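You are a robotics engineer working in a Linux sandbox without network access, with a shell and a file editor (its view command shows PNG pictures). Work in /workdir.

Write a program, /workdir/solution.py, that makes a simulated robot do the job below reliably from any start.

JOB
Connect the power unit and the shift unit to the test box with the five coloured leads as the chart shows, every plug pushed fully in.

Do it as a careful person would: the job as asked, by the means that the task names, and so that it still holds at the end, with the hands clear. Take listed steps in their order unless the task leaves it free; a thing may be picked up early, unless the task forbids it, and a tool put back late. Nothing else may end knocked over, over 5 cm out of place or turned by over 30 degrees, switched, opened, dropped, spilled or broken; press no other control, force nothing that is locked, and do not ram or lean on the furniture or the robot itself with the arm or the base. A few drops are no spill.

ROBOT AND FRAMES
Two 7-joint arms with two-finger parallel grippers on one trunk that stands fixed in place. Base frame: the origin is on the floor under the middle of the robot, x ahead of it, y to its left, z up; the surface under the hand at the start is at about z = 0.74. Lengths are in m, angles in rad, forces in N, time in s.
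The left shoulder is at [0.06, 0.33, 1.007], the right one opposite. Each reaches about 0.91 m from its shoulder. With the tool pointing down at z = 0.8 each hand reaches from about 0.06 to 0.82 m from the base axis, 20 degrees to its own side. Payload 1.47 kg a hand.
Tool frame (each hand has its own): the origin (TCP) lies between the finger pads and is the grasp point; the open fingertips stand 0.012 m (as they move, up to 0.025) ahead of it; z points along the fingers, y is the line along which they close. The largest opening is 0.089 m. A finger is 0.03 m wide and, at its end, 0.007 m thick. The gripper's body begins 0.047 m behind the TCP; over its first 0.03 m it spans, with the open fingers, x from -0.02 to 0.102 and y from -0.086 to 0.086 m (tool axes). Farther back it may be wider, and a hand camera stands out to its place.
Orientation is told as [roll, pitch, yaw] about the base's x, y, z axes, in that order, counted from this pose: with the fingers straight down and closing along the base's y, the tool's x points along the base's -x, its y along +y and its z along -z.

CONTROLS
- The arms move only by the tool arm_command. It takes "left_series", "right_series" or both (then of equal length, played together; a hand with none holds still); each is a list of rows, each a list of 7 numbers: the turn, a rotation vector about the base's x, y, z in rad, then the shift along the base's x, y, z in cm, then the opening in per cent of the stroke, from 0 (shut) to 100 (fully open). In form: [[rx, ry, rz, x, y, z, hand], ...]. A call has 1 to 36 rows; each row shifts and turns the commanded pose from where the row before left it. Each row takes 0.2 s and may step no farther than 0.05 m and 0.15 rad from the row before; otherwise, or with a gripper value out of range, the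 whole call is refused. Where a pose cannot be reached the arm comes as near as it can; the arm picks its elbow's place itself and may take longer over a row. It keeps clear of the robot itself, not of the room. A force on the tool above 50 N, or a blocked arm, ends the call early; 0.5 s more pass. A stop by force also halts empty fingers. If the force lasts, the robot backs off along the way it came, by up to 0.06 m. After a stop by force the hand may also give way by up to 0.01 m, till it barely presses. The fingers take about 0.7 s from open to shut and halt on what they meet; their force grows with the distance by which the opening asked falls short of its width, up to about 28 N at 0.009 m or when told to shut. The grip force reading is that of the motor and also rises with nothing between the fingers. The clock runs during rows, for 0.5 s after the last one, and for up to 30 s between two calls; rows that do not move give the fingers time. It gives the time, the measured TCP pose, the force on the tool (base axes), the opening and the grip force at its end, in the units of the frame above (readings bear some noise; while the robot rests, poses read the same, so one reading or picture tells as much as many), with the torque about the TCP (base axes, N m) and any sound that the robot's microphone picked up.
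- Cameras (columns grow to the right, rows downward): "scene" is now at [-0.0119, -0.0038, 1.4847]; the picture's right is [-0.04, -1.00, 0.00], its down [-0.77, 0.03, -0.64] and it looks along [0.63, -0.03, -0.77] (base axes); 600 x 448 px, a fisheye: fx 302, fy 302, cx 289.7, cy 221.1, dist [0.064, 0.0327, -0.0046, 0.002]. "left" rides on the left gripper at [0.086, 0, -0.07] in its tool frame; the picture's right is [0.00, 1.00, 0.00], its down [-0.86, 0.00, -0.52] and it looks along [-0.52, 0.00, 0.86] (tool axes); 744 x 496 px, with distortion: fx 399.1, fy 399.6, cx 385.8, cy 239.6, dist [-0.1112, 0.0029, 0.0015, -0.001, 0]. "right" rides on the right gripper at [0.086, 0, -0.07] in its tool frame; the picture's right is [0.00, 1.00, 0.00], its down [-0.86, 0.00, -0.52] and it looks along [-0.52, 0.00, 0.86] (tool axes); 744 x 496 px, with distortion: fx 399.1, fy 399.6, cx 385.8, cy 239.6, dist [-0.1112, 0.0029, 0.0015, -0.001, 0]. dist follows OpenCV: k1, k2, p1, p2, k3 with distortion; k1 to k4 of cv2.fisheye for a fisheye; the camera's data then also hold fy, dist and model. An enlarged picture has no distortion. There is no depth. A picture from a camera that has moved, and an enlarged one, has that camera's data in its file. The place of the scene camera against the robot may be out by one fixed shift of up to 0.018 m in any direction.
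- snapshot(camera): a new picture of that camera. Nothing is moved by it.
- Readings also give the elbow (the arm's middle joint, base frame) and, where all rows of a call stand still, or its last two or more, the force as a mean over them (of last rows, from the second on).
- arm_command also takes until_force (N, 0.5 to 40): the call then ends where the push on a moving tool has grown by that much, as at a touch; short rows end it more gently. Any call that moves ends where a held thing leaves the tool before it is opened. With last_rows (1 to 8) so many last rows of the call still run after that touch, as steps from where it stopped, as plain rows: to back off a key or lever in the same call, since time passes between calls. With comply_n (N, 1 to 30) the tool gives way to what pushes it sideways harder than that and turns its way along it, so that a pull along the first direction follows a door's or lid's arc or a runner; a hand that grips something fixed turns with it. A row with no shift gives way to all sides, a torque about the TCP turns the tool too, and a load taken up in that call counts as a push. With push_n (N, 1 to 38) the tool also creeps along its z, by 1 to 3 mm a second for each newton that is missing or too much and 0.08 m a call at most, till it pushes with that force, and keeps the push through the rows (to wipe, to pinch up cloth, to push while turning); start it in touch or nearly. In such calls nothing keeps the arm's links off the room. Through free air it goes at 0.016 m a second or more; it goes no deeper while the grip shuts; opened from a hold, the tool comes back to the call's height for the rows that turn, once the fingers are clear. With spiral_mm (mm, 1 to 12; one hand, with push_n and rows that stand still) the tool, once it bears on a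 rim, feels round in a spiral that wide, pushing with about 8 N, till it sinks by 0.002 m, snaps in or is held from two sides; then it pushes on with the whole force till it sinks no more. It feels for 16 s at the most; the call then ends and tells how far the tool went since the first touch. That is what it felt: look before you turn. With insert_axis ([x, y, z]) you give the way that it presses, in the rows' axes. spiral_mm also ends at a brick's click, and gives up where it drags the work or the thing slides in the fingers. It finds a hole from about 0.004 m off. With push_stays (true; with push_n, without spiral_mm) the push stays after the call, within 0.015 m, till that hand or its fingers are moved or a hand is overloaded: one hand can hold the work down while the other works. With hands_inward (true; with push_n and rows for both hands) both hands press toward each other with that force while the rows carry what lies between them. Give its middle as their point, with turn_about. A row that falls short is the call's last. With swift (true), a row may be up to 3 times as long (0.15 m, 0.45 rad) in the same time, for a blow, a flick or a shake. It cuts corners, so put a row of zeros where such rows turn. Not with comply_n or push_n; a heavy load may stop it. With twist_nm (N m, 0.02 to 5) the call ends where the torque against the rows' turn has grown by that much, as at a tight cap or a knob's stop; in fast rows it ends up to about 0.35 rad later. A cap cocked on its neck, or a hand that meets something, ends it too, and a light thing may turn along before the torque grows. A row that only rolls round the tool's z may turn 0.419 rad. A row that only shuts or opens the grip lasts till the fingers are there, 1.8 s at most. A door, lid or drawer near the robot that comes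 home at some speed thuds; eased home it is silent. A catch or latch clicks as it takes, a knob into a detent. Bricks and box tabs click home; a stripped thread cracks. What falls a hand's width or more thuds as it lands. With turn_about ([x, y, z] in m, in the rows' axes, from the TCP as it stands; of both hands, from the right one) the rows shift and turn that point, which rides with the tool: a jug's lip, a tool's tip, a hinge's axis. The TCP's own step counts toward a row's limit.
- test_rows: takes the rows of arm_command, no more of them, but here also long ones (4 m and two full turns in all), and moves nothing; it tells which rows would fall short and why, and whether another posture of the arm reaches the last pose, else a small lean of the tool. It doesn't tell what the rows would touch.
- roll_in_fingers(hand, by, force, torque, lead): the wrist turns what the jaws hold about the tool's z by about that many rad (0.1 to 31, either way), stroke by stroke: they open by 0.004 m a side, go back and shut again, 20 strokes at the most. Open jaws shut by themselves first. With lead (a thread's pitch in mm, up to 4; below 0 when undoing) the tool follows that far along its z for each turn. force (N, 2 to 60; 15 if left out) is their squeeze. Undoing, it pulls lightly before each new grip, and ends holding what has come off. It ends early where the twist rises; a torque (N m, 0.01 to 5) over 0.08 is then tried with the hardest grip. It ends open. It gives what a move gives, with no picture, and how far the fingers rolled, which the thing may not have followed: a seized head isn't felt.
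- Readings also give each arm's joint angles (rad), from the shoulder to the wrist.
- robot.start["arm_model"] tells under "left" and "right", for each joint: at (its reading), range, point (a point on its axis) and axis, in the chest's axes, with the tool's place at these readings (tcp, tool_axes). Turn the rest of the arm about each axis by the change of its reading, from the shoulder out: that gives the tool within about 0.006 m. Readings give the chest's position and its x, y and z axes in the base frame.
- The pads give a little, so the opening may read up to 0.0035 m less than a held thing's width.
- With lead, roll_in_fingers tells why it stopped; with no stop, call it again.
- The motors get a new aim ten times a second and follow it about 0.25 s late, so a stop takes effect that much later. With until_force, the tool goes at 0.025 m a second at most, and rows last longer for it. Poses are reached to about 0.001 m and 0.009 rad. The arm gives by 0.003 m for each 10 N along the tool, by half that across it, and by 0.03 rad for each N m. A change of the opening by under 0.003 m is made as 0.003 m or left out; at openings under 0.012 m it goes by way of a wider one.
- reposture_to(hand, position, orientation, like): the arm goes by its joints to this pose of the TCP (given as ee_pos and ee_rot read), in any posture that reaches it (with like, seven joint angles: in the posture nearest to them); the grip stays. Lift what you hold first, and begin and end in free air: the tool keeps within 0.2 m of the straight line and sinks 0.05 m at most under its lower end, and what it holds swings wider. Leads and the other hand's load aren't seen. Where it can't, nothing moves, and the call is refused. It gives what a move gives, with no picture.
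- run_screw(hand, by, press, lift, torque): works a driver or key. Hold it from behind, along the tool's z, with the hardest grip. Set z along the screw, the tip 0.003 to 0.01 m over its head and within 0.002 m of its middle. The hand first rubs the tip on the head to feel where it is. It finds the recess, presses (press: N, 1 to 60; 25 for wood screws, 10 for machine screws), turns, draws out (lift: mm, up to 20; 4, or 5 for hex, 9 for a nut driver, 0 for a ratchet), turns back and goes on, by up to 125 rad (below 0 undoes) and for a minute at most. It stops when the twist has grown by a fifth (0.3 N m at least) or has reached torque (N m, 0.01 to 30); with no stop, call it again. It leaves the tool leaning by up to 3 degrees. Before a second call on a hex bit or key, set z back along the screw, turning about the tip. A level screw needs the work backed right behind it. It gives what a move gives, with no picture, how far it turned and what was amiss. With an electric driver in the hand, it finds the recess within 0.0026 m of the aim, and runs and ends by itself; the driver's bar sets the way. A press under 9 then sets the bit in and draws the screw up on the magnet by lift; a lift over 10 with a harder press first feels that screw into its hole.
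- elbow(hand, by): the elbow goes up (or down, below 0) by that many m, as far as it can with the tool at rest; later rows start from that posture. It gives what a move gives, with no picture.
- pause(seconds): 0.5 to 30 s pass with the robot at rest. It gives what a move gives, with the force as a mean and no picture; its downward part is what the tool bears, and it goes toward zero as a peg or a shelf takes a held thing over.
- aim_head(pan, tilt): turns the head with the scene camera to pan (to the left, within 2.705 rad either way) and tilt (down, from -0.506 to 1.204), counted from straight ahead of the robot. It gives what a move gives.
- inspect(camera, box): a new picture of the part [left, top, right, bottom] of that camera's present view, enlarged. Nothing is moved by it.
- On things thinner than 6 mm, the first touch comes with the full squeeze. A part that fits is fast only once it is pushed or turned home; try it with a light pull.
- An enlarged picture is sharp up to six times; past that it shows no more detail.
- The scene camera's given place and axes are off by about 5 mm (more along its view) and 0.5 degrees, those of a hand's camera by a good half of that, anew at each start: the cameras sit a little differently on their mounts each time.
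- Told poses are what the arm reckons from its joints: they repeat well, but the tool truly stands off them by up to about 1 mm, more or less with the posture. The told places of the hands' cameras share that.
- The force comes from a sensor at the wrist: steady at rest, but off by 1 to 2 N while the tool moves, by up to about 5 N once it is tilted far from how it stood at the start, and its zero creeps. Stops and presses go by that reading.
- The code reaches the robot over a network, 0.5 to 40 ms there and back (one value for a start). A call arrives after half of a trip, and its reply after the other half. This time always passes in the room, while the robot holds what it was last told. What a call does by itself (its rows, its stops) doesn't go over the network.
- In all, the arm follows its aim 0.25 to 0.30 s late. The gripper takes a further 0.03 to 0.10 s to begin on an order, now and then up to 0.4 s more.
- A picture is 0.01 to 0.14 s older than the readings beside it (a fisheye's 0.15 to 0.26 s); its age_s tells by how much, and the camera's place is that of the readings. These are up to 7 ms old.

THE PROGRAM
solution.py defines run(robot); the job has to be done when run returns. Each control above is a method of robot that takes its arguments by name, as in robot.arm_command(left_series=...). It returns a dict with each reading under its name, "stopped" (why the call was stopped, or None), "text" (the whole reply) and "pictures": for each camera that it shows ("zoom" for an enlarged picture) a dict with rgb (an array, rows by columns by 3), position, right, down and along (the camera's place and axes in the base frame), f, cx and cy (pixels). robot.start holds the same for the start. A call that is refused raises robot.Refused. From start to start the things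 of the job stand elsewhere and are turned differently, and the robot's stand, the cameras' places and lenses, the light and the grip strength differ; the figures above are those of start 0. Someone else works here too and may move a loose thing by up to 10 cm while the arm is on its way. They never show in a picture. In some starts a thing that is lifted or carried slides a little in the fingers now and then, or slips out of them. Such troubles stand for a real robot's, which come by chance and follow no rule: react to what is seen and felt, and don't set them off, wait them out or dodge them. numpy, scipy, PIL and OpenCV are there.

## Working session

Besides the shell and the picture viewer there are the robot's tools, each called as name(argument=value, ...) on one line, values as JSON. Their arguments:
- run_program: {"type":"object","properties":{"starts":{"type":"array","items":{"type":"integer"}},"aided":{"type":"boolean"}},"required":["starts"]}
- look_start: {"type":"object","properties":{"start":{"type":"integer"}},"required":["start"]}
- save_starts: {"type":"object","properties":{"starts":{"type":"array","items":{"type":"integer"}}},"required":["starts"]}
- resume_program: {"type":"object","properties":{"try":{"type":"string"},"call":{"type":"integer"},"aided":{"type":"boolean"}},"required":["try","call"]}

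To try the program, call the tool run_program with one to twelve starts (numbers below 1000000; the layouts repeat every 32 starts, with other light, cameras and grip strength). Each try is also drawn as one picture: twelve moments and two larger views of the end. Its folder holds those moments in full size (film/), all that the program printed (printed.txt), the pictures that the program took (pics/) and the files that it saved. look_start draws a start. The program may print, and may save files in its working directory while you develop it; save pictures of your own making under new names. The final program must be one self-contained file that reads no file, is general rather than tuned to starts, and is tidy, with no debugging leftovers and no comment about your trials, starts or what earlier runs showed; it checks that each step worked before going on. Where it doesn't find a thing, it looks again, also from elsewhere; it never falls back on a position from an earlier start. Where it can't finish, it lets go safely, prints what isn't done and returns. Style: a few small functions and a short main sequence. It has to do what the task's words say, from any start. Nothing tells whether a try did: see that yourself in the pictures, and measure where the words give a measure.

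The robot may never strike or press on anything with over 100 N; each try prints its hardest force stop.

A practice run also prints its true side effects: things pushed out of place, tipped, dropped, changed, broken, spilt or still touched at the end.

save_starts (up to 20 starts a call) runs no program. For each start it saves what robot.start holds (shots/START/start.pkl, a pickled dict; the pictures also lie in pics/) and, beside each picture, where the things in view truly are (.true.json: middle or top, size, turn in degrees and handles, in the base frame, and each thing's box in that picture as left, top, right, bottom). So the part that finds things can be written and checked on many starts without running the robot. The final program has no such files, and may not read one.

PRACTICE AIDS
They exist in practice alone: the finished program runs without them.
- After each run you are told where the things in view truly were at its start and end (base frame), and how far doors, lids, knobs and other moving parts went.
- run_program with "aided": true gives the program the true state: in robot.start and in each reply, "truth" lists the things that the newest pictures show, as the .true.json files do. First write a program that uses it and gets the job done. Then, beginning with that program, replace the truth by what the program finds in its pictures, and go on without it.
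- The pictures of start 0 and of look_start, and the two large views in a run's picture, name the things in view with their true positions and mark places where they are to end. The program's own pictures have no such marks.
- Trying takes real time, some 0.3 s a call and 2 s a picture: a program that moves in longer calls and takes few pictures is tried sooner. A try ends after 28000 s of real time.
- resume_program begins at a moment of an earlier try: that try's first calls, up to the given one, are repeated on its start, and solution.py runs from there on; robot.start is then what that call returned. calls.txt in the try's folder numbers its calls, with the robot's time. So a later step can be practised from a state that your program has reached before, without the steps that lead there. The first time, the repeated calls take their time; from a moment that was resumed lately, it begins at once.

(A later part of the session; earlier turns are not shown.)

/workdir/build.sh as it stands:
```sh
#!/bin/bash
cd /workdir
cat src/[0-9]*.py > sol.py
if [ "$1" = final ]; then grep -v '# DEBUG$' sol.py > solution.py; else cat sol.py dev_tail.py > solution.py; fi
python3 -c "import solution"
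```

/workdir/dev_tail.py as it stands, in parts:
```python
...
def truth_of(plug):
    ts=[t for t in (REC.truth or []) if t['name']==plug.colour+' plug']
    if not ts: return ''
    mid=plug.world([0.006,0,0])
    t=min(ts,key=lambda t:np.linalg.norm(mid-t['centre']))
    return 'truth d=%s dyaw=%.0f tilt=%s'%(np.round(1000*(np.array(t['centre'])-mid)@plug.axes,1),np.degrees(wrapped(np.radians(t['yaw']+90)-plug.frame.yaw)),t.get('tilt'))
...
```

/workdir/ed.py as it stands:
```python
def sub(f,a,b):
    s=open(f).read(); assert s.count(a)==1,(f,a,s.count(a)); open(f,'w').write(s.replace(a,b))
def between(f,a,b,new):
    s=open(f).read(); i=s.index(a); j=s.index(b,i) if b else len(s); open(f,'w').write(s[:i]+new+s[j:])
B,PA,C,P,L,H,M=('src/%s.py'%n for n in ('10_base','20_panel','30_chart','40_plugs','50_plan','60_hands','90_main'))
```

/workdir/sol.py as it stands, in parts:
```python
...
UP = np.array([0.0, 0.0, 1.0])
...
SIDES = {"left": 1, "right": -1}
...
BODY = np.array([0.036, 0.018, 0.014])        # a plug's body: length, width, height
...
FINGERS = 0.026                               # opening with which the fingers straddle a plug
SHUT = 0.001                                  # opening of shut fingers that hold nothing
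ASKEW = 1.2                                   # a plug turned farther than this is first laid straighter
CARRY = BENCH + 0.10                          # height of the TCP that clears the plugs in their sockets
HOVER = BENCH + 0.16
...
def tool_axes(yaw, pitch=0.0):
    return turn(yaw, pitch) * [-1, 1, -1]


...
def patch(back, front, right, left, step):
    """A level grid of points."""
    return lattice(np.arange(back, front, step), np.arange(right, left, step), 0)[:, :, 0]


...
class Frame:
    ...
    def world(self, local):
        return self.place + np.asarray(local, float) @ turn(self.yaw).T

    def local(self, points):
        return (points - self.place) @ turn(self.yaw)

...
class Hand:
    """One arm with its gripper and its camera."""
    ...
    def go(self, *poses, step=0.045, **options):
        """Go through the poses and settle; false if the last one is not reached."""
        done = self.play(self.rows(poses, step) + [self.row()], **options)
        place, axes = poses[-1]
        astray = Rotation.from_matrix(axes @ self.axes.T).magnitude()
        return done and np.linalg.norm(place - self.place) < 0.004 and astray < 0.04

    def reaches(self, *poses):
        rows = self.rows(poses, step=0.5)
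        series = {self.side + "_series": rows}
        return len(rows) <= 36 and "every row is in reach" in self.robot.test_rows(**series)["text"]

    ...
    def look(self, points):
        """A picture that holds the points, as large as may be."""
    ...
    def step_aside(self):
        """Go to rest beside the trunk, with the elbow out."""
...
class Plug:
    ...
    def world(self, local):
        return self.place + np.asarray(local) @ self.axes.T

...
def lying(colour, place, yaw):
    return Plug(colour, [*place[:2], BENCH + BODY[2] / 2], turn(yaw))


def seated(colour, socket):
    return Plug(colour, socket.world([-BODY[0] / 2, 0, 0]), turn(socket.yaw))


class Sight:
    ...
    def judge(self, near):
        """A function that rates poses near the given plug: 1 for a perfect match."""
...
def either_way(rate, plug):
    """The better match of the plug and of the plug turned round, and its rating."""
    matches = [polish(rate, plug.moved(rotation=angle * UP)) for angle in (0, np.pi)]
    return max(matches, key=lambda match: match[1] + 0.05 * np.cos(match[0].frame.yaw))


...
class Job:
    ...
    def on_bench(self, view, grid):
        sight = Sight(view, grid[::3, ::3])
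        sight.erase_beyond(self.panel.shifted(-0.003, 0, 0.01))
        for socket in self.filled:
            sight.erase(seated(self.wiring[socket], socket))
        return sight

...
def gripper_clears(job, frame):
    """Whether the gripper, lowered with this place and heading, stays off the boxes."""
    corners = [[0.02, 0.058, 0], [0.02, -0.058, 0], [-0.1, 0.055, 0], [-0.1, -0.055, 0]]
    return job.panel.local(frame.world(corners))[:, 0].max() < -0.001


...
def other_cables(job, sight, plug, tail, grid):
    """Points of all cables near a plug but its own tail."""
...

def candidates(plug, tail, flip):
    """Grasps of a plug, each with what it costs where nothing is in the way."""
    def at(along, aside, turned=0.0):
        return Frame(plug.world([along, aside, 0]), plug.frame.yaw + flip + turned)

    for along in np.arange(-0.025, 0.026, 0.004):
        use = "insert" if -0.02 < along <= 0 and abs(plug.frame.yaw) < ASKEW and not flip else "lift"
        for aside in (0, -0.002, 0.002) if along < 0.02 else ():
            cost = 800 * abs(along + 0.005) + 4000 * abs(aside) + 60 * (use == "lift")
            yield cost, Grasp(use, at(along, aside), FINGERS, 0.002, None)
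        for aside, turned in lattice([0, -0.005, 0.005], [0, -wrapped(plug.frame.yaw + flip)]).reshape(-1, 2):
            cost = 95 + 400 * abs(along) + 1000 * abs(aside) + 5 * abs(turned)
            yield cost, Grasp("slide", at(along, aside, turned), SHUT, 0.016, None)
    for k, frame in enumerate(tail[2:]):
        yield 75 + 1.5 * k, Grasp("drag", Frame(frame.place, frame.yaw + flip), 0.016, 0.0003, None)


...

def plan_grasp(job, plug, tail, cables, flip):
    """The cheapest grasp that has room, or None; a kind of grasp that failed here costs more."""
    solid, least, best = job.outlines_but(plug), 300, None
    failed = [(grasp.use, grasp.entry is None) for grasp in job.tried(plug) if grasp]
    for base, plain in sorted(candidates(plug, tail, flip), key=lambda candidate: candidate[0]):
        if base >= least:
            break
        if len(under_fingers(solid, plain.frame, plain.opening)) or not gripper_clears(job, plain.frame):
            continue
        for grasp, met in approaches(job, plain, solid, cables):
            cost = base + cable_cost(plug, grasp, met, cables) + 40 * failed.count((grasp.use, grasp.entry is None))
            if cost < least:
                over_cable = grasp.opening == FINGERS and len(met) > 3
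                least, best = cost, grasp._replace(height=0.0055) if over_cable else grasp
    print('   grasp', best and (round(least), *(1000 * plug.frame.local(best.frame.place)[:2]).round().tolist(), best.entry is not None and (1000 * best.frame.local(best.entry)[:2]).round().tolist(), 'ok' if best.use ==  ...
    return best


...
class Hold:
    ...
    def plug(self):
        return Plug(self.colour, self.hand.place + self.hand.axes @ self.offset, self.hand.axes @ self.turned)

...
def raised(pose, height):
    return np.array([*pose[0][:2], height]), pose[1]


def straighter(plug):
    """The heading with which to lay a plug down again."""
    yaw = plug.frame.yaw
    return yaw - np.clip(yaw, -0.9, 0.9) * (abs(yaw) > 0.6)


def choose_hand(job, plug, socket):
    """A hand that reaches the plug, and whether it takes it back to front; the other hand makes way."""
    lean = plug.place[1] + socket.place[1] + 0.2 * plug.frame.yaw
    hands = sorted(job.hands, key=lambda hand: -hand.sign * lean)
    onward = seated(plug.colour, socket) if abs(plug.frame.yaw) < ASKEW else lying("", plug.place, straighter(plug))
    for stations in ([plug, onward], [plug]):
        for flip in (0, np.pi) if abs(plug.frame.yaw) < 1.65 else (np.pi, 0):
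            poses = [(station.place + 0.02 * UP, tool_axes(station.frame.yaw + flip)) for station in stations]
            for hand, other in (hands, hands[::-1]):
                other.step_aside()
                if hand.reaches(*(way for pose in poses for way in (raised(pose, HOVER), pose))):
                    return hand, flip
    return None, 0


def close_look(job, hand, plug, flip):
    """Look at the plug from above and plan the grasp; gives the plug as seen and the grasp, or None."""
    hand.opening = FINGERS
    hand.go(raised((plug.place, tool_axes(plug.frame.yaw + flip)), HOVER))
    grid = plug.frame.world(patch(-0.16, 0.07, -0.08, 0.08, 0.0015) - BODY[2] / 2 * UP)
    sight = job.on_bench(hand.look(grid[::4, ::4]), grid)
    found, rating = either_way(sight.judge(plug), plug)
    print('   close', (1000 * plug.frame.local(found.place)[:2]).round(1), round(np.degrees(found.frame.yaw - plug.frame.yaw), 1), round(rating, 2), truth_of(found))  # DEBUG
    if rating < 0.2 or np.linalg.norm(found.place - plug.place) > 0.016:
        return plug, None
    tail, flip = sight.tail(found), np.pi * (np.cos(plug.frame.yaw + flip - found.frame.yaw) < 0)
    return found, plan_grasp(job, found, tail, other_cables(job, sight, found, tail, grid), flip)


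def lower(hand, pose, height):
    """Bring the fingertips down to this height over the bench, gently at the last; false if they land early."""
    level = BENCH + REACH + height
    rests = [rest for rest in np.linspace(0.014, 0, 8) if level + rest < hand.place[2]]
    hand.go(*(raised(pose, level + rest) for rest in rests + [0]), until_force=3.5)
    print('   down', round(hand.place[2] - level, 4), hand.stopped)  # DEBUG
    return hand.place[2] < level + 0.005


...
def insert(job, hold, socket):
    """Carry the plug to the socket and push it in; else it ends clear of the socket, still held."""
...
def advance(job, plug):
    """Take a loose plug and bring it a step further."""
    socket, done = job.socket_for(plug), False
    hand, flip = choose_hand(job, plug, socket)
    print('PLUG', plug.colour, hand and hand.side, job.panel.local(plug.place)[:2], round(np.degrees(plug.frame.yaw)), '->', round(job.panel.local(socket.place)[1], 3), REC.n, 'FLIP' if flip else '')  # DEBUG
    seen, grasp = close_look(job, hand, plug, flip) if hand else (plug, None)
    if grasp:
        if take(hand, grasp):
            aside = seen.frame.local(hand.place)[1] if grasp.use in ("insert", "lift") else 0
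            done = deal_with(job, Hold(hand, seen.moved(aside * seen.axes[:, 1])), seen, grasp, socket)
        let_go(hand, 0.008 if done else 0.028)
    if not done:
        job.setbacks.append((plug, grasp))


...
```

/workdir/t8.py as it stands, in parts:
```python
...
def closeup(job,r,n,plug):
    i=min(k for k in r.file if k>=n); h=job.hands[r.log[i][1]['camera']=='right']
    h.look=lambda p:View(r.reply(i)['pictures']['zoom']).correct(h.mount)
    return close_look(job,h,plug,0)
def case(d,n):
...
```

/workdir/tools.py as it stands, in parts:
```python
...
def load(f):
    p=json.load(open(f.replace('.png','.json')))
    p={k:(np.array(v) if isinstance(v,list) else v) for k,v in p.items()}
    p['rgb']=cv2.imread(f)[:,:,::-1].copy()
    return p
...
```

View /workdir/runs/031_start38/film.png

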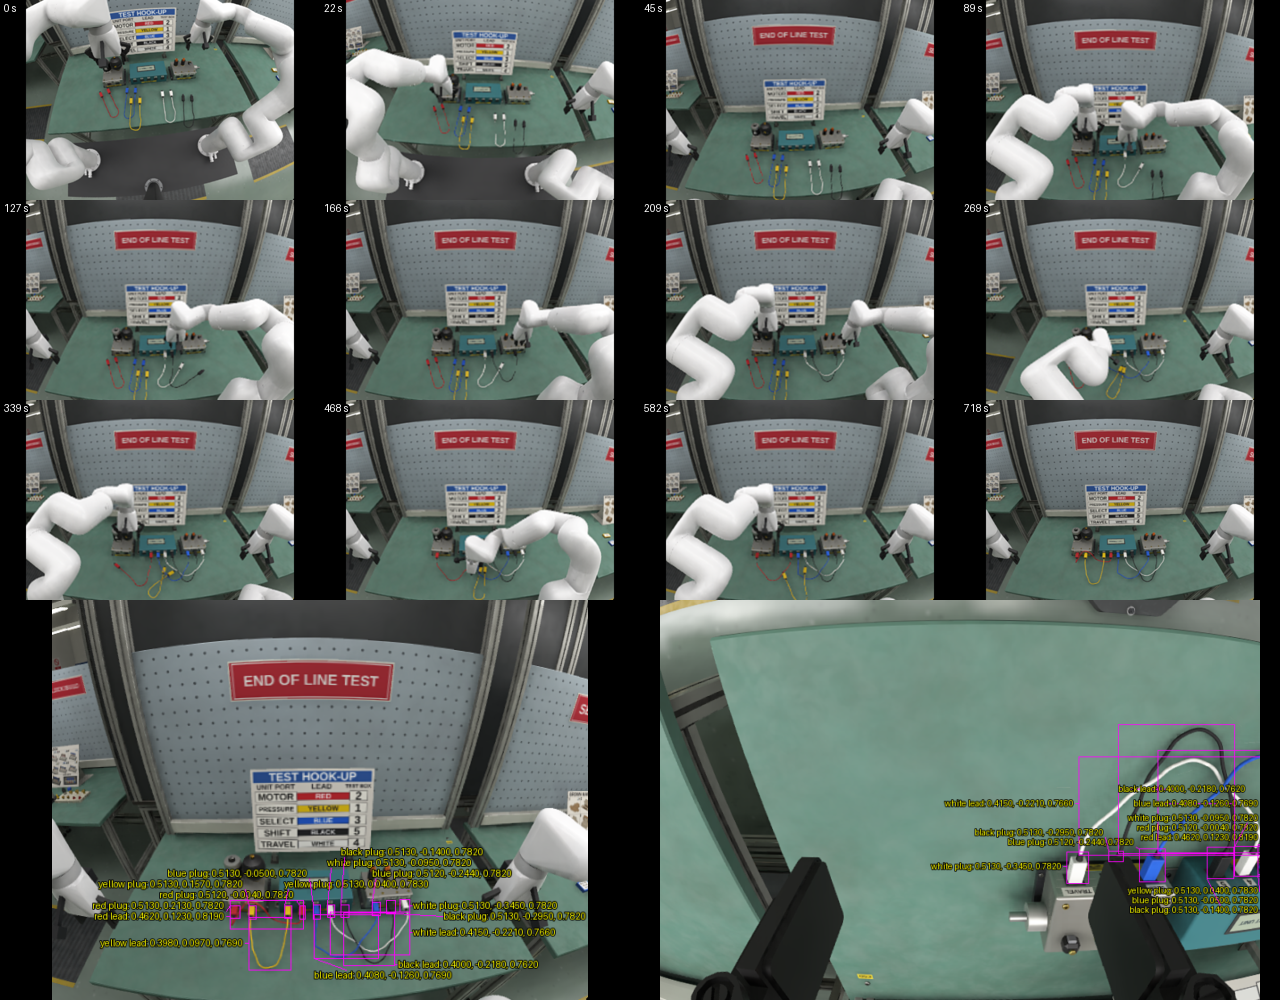

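```bash
cd /workdir && python3 brief.py 028 14 | cut -c1-250 | head -40; python3 - <<'EOF'
import pickle
st,log=pickle.load(open('/workdir/runs/031_start40/rec.pkl','rb'))
for s in ('left','right'):
    m=st['arm_model'][s]
    print(s,[j['range'] for j in (m['joints'] if isinstance(m,dict) and 'joints' in m else m)])
EOF
```

```text
== runs/028_start14
1 black right [-0.077 -0.256] -32 -> -0.245 65 | fit 2 1.0 0.0 d=[ 0.3 -0.2 -0.6] dyaw=0 tilt=95
5 white right [-0.029 -0.070] 10 -> -0.045 147 | grasp (111, -25.0, 5.0, False, 'slide') 14 | press 0.013 True | shove [-25. 12.] [-9. 4.] : the force on the tool changed by as mu
6 white right [-0.028 -0.056] 23 -> -0.045 164 | grasp (97, -1.0, 0.0, False, 'slide') 14 | press 0.013 True | shove [-25. 12.] [-25. 11.]
7 white right [-0.032 -0.029] 42 -> -0.045 181 | grasp (82, -38.0, -0.0, False, 'drag') 14 | width 0.003 | shove [-100. 0.] [-100. 0.] | hung [ 3.9 -0.9 -0.9] [ 0.419 -0.106 0.800]
8 white left [-0.121  0.006] 80 -> -0.045 201 | carry None [ 0.522 -0.089 0.840] [ 0.528 -0.095 0.802] 0.018 | park [ 0.503 -0.101] 28 | carry None [ 0.518 -0.091 0.840] [ 0.499 -0.103 0.767] 0.018
9 white right [-0.064 -0.014] 27 -> -0.045 221 | close [ 0.1 -1.6] 6.2 0.67 d=[-1.5 1.1 3. ] dyaw=-1 tilt=72 | grasp (85, -21.0, 0.0, [0.0, -18.0], 'lift') 14 | swept [0.1 0.6] None | width 0.0
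10 white right [-0.069 -0.011] 31 -> -0.045 239 | close [ 2.4 -1.8] 5.4 0.58 d=[-3.7 1.9 3. ] dyaw=-1 tilt=73 | grasp (86, -25.0, -0.0, [0.0, -12.0], 'lift') 14 | swept [-0.2 -0.2] None | width 0.0
11 white right [-0.070 -0.004] 35 -> -0.045 257 | close [ 2. -1.8] 3.2 0.47 d=[-3.2 0.9 3. ] dyaw=-0 tilt=76 | grasp (86, -25.0, -0.0, [-0.0, -12.0], 'lift') 14 | swept [ 0.2 -0.3] None | width 0.0
16 white left [-0.070 -0.005] 45 -> -0.045 359 | close [4.9 2.3] -6.0 0.45 d=[-2.7 0.5 2. ] dyaw=0 tilt=78 | grasp (88, -25.0, -0.0, [0.0, -18.0], 'lift') 16 | swept [-0.4 -0.2] None | width 0.0
17 white right [-0.073 -0.011 ] 43 -> -0.045 377 | close [4.1 1.8] -8.4 0.49 d=[-1.9 1.1 3. ] dyaw=1 tilt=74 | grasp (88, -25.0, -0.0, [0.0, -18.0], 'lift') 15 | swept [-0.2 -0.6] None | width 0.0
18 white right [-0.072 -0.008] 27 -> -0.045 395 | close [ 1.4 -1.4] 5.7 0.55 d=[-3.2 1. 3. ] dyaw=-1 tilt=74 | grasp (102, -38.0, -0.0, [6.0, -12.0], 'drag') 15 | swept [0.5 0.4] None | width 0.0
19 white right [-0.072 -0.007 ] 27 -> -0.045 413 | close [ 1.5 -1.2] 5.1 0.57 d=[-2.9 1.1 3. ] dyaw=-0 tilt=76 | grasp (108, -13.0, -5.0, False, 'slide') 15 | press 0.013 True | shove [ 12. -38.] [ 6. -19.] : the force on the tool changed by as mu | 
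20 white right [-0.073  -0.014] 26 -> -0.045 430 | close [ 1.1 -1.4] 4.9 0.67 d=[-2.1 1.4 3. ] dyaw=-0 tilt=76 | grasp (86, -25.0, 0.0, [0.0, -12.0], 'lift') 15 | swept [-0.3 -0.1] None | width 0.0 | check blue 1.9 -0.5 0.73 d=[-1.8 0.2 -1.1] dyaw=-0
21 white right [-0.075 -0.008] 42 -> -0.045 448 | close [5.1 1.1] -6.7 0.46 d=[-3.3 1. 3. ] dyaw=1 tilt=77 | grasp (106, -43.0, -0.0, [6.0, -18.0], 'drag') 15 | swept [ 0.2 -0.3] None | width 0.0 | check blue 1.9 -1.2 0.73 d=[-1.8 1.2 -1.1] dyaw=-1 t
22 white right [-0.076 -0.008] 40 -> -0.045 466 | close [5.1 1.1] -5.9 0.47 d=[-3.5 1.6 2. ] dyaw=0 tilt=78 | grasp (96, -25.0, 2.0, [-0.0, -18.0], 'lift') 15 | swept [-0.3 -0.2] None | width 0.0 | check blue 2.0 -0.3 0.74 d=[-1.8 0.2 -1.1] dyaw=-1 t
23 white right [-0.076 -0.009] 24 -> -0.045 484 | close [ 0.9 -1.2] 6.6 0.55 d=[-2.3 1.2 4. ] dyaw=0 tilt=75 | grasp (86, -25.0, 0.0, [-0.0, -12.0], 'lift') 16 | swept [-0. -0.3] None | width 0.0 | check blue 2.1 -1.5 0.72 d=[-1.8 1.2 -1.1] dyaw=-2 t
24 white right [-0.080 -0.006] 42 -> -0.045 502 | close [5. 1.2] -6.5 0.45 d=[-2.2 1.2 3. ] dyaw=1 tilt=76 | swept [-0. 0.] None | width 0.0 | check blue 1.8 -1.2 0.73 d=[-2.8 1.2 -0.1] dyaw=-4 tilt=90
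25 white right [-0.077  -0.005] 25 -> -0.045 520 | close [ 2.5 -1.3] 6.8 0.55 d=[-3.3 1.6 3. ] dyaw=-1 tilt=73 | swept [ 0. -0.1] None | width 0.0 | check blue 2.3 -0.6 0.74 d=[-2.8 1.2 -0.1] dyaw=-3 tilt=89
26 white right [-0.08   -0.010] 39 -> -0.045 538 | close [3.3 4. ] -5.0 0.51 d=[-0.7 -1.4 3. ] dyaw=-2 tilt=73 | swept [-0.2 0.2] None | width 0.0 | check blue 3.1 -2.4 0.73 d=[-2.8 2.2 -1.1] dyaw=-5 tilt=93
27 white left [-0.086 -0.000] 45 -> -0.045 556 | close [5.9 1.5] -5.6 0.46 d=[-3.1 0.9 2. ] dyaw=1 tilt=77 | swept [ 0.4 -0.3] None | width 0.0 | check blue 2.5 -0.9 0.75 d=[-3.8 2.2 0.9] dyaw=-4 tilt=88
28 white right [-0.084 -0.008] 25 -> -0.045 574 | close [ 2.3 -1.6] 7.4 0.66 d=[-3.7 1.2 3. ] dyaw=-1 tilt=72 | grasp (86, -25.0, -0.0, [-0.0, -12.0], 'lift') 16 | swept [-0.4 0.5] None | width 0.0 | check blue 3.4 -1.5 0.74 d=[-3.8 1.2 -0.1] dyaw=-3
29 white right [-0.084 -0.012] 24 -> -0.045 592 | close [ 0.8 -0.9] 5.7 0.73 d=[-2.4 0.8 3. ] dyaw=-1 tilt=76 | swept [-0.5 0.4] None | width 0.0 | check blue 3.5 -0.3 0.76 d=[-3.8 1.2 -0.1] dyaw=-2 tilt=89
30 white right [-0.085 -0.010] 25 -> -0.045 610 | close [ 0.9 -1.4] 5.7 0.7 d=[-2.3 1.1 3. ] dyaw=-1 tilt=75 | swept [ 0.6 -0.4] None | down 0.012  | hung [-1. -0.6 1. ] [ 0.477 -0.065 0.828] | check blue 5.0 0.3 0.78 d=[-4.8 0.2 -0.1] dyaw=-0 tilt=9
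31 white right [-0.086 -0.015] 23 -> -0.045 629 | close [ 0.4 -1.2] 5.2 0.73 d=[-1.9 1.4 3. ] dyaw=-1 tilt=76 | swept [ 0. -0.1] None | down 0.012  | check blue 5.4 -0.2 0.79 d=[-5.8 0.2 -0.1] dyaw=-1 tilt=90
32 white right [-0.090 -0.008] 30 -> -0.045 646 | close [ 1.8 -1. ] 4.2 0.64 d=[-2.8 1.3 2. ] dyaw=0 tilt=78 | swept [-0. 0.1] None | width 0.0 | check blue -34.0 48.7 0.0 d=[-47.8 0.2 -29.1] dyaw=6 tilt=76
33 white left [-0.139 -0.021] 51 -> -0.045 664 | close [6.9 2.5] -4.0 0.45 d=[-2. 0.1 3. ] dyaw=1 tilt=77 | grasp (81, -25.0, 0.0, False, 'lift') 17 | park [ 0.449 -0.09 ] 0 | check blue -44.4 -47.2 0.0 d=[-44.8 -68.8 -32.1] dyaw=-28 tilt=77
34 blue right [-0.059 -0.067 ] -31 -> 0.0 680 | close [ 1.2 -1. ] 4.5 0.76 d=[-3.9 0.6 3. ] dyaw=-2 tilt=77 | grasp (76, -25.0, -0.0, False, 'lift') 14 | park [ 0.515 -0.081] -26 | check blue -41.1 34.6 0.0 d=[-42.8 -30.8 -32.1] dyaw=-12 tilt=76
35 blue right [-0.058 -0.029] -16 -> 0.0 696 | close [ 0.8 -0.9] 5.7 0.74 d=[-2.8 0.3 3. ] dyaw=-1 tilt=76 | fit -13 0.83 2.4 d=[-2.6 -0.3 2.8] dyaw=1 tilt=77 | fit 1 1.0 -1.2 d=[-2.9 0.2 0.7] dyaw=-0 tilt=90
36 white right [-0.084 -0.014] 27 -> -0.045 717 | close [ 2. -1.6] 6.0 0.65 d=[-3.5 2.3 3. ] dyaw=-0 tilt=74 | swept [-0.6 0.5] None | down 0.012 
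37 white right [-0.084 -0.010] 28 -> -0.045 734 | close [ 0.9 -0.9] 3.6 0.63 d=[-1.4 0.8 2. ] dyaw=-0 tilt=78 | grasp (115, -92.0, -23.0, [-12.0, -0.0], 'drag') 15 | swept [ 0.1 -0. ] None | down 0.004  | width 0.001
38 white right [-0.082 -0.016] 24 -> -0.045 752 | close [ 0.9 -0.8] 4.2 0.74 d=[-1.7 0.9 2. ] dyaw=-0 tilt=78 | grasp (107, -94.0, -29.0, False, 'drag') 16 | down 0.004  | width 0.003 | shove [-62. -12.] [-30. -6.] : the force on the tool changed by 
39 white right [-0.090 -0.035] 14 -> -0.045 768 | close [ 1.2 -0.8] 3.3 0.79 d=[-2.5 0.9 2. ] dyaw=-0 tilt=81 | swept [-0. -0.1] None | down 0.012 
41 white right [-0.091 -0.027 ] 21 -> -0.045 802 | close [ 0.6 -0.4] 2.6 0.82 d=[-2. 0.8 2. ] dyaw=0 tilt=83 | swept [-0.1 -0.3] None | width 0.0
42 white right [-0.088 -0.027] 18 -> -0.045 820 | close [ 0.7 -0.2] 2.9 0.81 d=[-1.9 0.2 3. ] dyaw=-0 tilt=83 | swept [ 0.1 -0.1] None | down 0.012 
43 white right [-0.090 -0.024 ] 22 -> -0.045 837 | close [0.4 0.1] 2.6 0.81 d=[-1.5 0.2 2. ] dyaw=-0 tilt=83 | swept [-0. 0.6] None | down 0.002  | fit -5 0.99 4.0 d=[ 3. -0.2 1. ] dyaw=-1 tilt=87 | All five leads are connected as the chart shows.Traceback (most recent call last):
  File "<stdin>", line 5, in <module>
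TypeError: string indices must be integers, not 'str'
```

```bash
cd /workdir && cat > /tmp/e.py <<'EOF'
from ed import *
sub(B,'''ASKEW = 1.2                                   # a plug turned farther than this is first laid straighter
''','')
between(H,'def choose_hand(','def lower(','''def choose_hand(job, plug, socket):
    """A hand for the plug, its turn against the plug, and if it reaches the socket so; the other makes way."""
    lean = plug.place[1] + socket.place[1] + 0.2 * plug.frame.yaw
    hands = sorted(job.hands, key=lambda hand: -hand.sign * lean)
    home, laid = seated(plug.colour, socket), lying(plug.colour, plug.place, straighter(plug))
    flips = (0, np.pi) if abs(plug.frame.yaw) < 1.65 else (np.pi, 0)
    ways = [(flip, end) for end in (laid, plug) for flip in flips]
    if abs(plug.frame.yaw) < 1.2 or gripper_clears(job, plug.frame):
        ways.insert(0, (0, home))
    for flip, end in ways:
        poses = [(station.place + 0.02 * UP, tool_axes(station.frame.yaw + flip)) for station in (plug, end)]
        for hand, other in (hands, hands[::-1]):
            other.step_aside()
            if hand.reaches(*(way for pose in poses for way in (raised(pose, HOVER), pose))):
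                return hand, flip, end is home
    return None, 0, False


def close_look(job, hand, plug, flip, direct):
    """Look at the plug from above and plan the grasp; gives the plug as seen and the grasp, or None."""
    hand.opening = FINGERS
    hand.go(raised((plug.place, tool_axes(plug.frame.yaw + flip)), HOVER))
    grid = plug.frame.world(patch(-0.16, 0.07, -0.08, 0.08, 0.0015) - BODY[2] / 2 * UP)
    sight = job.on_bench(hand.look(grid[::4, ::4]), grid)
    found, rating = either_way(sight.judge(plug), plug)
    print('   close', (1000 * plug.frame.local(found.place)[:2]).round(1), round(np.degrees(found.frame.yaw - plug.frame.yaw), 1), round(rating, 2), truth_of(found))  # DEBUG
    if rating < 0.2 or np.linalg.norm(found.place - plug.place) > 0.016:
        return plug, None
    tail, flip = sight.tail(found), np.pi * (np.cos(plug.frame.yaw + flip - found.frame.yaw) < 0)
    options = candidates(found, tail, flip, direct and not flip)
    return found, plan_grasp(job, found, options, other_cables(job, sight, found, tail, grid))


''')
sub(H,'''    hand, flip = choose_hand(job, plug, socket)''','''    hand, *way = choose_hand(job, plug, socket)''')
sub(H,'''REC.n, 'FLIP' if flip else '')''','''REC.n, 'FLIP' if way[0] else '', '' if way[1] else 'INDIRECT')''')
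sub(H,'''close_look(job, hand, plug, flip) if hand''','''close_look(job, hand, plug, *way) if hand''')
sub(L,'''def candidates(plug, tail, flip):''','''def candidates(plug, tail, flip, direct):''')
sub(L,'''-0.02 < along <= 0 and abs(plug.frame.yaw) < ASKEW and not flip else''','''direct and -0.02 < along <= 0 else''')
sub(L,'''def plan_grasp(job, plug, tail, cables, flip):''','''def plan_grasp(job, plug, options, cables):''')
sub(L,'''sorted(candidates(plug, tail, flip), key=lambda candidate: candidate[0])''','''sorted(options, key=lambda option: option[0])''')
sub(L,''', 'ok' if best.use == 'insert' else best.use), len(tail))''',''', 'ok' if best.use == 'insert' else best.use))''')
sub('t8.py','close_look(job,h,plug,0)','close_look(job,h,plug,0,True)')
EOF
PYTHONPATH=. python3 /tmp/e.py && ./build.sh && python3 t8.py 028_start14:221; grep -n ASKEW src/*.py; python3 - <<'EOF'
import pickle
st,log=pickle.load(open('/workdir/runs/031_start40/rec.pkl','rb'))
m=st['arm_model']['left']; print(m.keys()); print(m['range'] if 'range' in m else m)
EOF
```

```text
028_start14 221 5 5 next white [-0.065 -0.015]
   close [ 0.1 -1.6] 6.2 0.67 truth d=[-1.5  1.1  3. ] dyaw=-1 tilt=72
   grasp (85, -21.0, 0.0, [0.0, -18.0], 'lift')
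   spot [-75.  -12.5] 0.7
dict_keys(['at', 'range', 'point', 'axis', 'slides', 'tcp', 'tool_axes'])
[[-3.05433, 3.05433], [-2.02458, 2.05949], [-3.05433, 3.05433], [-0.05236, 3.15905], [-3.05433, 3.05433], [-1.65806, 3.10669], [-3.05433, 3.05433]]
```

```bash
cd /workdir && cat > exp_tail.py <<'EOF'

def _run(robot):
    hands = [Hand(robot, side) for side in SIDES]
    for hand in hands: hand.step_aside()
    for px,hx in ((0.33,0.457),(0.44,0.557)):
      for y,hy in ((-0.2,-0.19),(-0.1,-0.14),(0,-0.05),(0.05,0.05)):
        out=''
        for yaw in (-150,-120,-100,-80,-60,60,70,80,90,100,120,150):
            poses=[(np.array([px,y,0.767]),tool_axes(np.radians(yaw))),(np.array([hx,hy,0.802]),tool_axes(0))]
            out+=' %d:'%yaw+''.join(h.side[0] if h.reaches(*(w for p in poses for w in (raised(p,HOVER),p))) else '-' for h in hands)
        print('!',px,y,out)
EOF
cat sol.py dev_tail.py exp_tail.py > solution.py
```

```text
(no output)
```

run_program(starts=[0], aided=true)

```text
start 0: the program ran to its end; ended at 5 s after 162 calls; force stops 0; side effects: none; picture: runs/032_start0/film.png
truly, at the start (base frame, m): red lead middle [0.301, 0.169, 0.743]; red plug middle [0.395, 0.248, 0.747], turned -63.0 degrees; red plug middle [0.42, 0.198, 0.747], turned -63.0 degrees; yellow lead middle [0.288, 0.06, 0.743]; yellow plug middle [0.387, 0.133, 0.747], turned -66.0 degrees; yellow plug middle [0.407, 0.082, 0.747], turned -68.0 degrees; blue lead middle [0.29, 0.006, 0.745]; blue plug middle [0.397, -0.049, 0.747], turned -101.0 degrees; blue plug middle [0.416, 0.003, 0.747], turned -104.0 degrees; white lead middle [0.287, -0.145, 0.743]; white plug middle [0.409, -0.159, 0.747], turned -83.0 degrees; white plug middle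 [0.402, -0.103, 0.747], turned -83.0 degrees; black lead middle [0.271, -0.28, 0.743]; black plug middle [0.394, -0.271, 0.747], turned -73.0 degrees; black plug middle [0.377, -0.218, 0.747], turned -73.0 degrees
truly, at the end (base frame, m): red lead middle [0.301, 0.169, 0.743]; red plug middle [0.395, 0.248, 0.747], turned -63.0 degrees; red plug middle [0.42, 0.198, 0.747], turned -63.0 degrees; yellow lead middle [0.288, 0.06, 0.743]; yellow plug middle [0.387, 0.133, 0.747], turned -66.0 degrees; yellow plug middle [0.407, 0.082, 0.747], turned -68.0 degrees; blue lead middle [0.29, 0.006, 0.745]; blue plug middle [0.397, -0.049, 0.747], turned -101.0 degrees; blue plug middle [0.416, 0.003, 0.747], turned -104.0 degrees; white lead middle [0.287, -0.145, 0.743]; white plug middle [0.409, -0.159, 0.747], turned -83.0 degrees; white plug middle [0.402, -0.103, 0.747], turned -83.0 degrees; black lead middle [0.271, -0.28, 0.743]; black plug middle [0.394, -0.271, 0.747], turned -73.0 degrees; black plug middle [0.377, -0.218, 0.747], turned -73.0 degrees
! 0.33 -0.2  -150:-- -120:-r -100:-r -80:-r -60:lr 60:lr 70:lr 80:l- 90:l- 100:l- 120:l- 150:--
! 0.33 -0.1  -150:-- -120:-r -100:-r -80:-r -60:-r 60:lr 70:lr 80:lr 90:lr 100:l- 120:l- 150:--
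! 0.33 0  -150:-- -120:-r -100:-r -80:lr -60:lr 60:lr 70:lr 80:lr 90:lr 100:l- 120:l- 150:--
! 0.33 0.05  -150:-- -120:-r -100:-r -80:lr -60:lr 60:lr 70:lr 80:lr 90:lr 100:l- 120:l- 150:--
! 0.44 -0.2  -150:-- -120:-r -100:-r -80:-r -60:-r 60:-r 70:-- 80:-- 90:-- 100:-- 120:-- 150:--
! 0.44 -0.1  -150:-- -120:-r -100:-r -80:-r -60:-r 60:lr 70:lr 80:l- 90:l- 100:l- 120:l- 150:--
! 0.44 0  -150:-- -120:-r -100:-r -80:lr -60:lr 60:lr 70:lr 80:lr 90:l- 100:l- 120:l- 150:--
! 0.44 0.05  -150:-- -120:-r -100:-r -80:lr -60:lr 60:lr 70:lr 80:lr 90:l- 100:l- 120:l- 150:--
```

```bash
cd /workdir && ./build.sh && tail -3 solution.py
```

```text
    for h in job.hands: h.robot=robot; h.read(robot.start); h.opening=h.width if h.width>0.025 else 0
    job.pushed={s:None for s in job.wiring}
    return job
```

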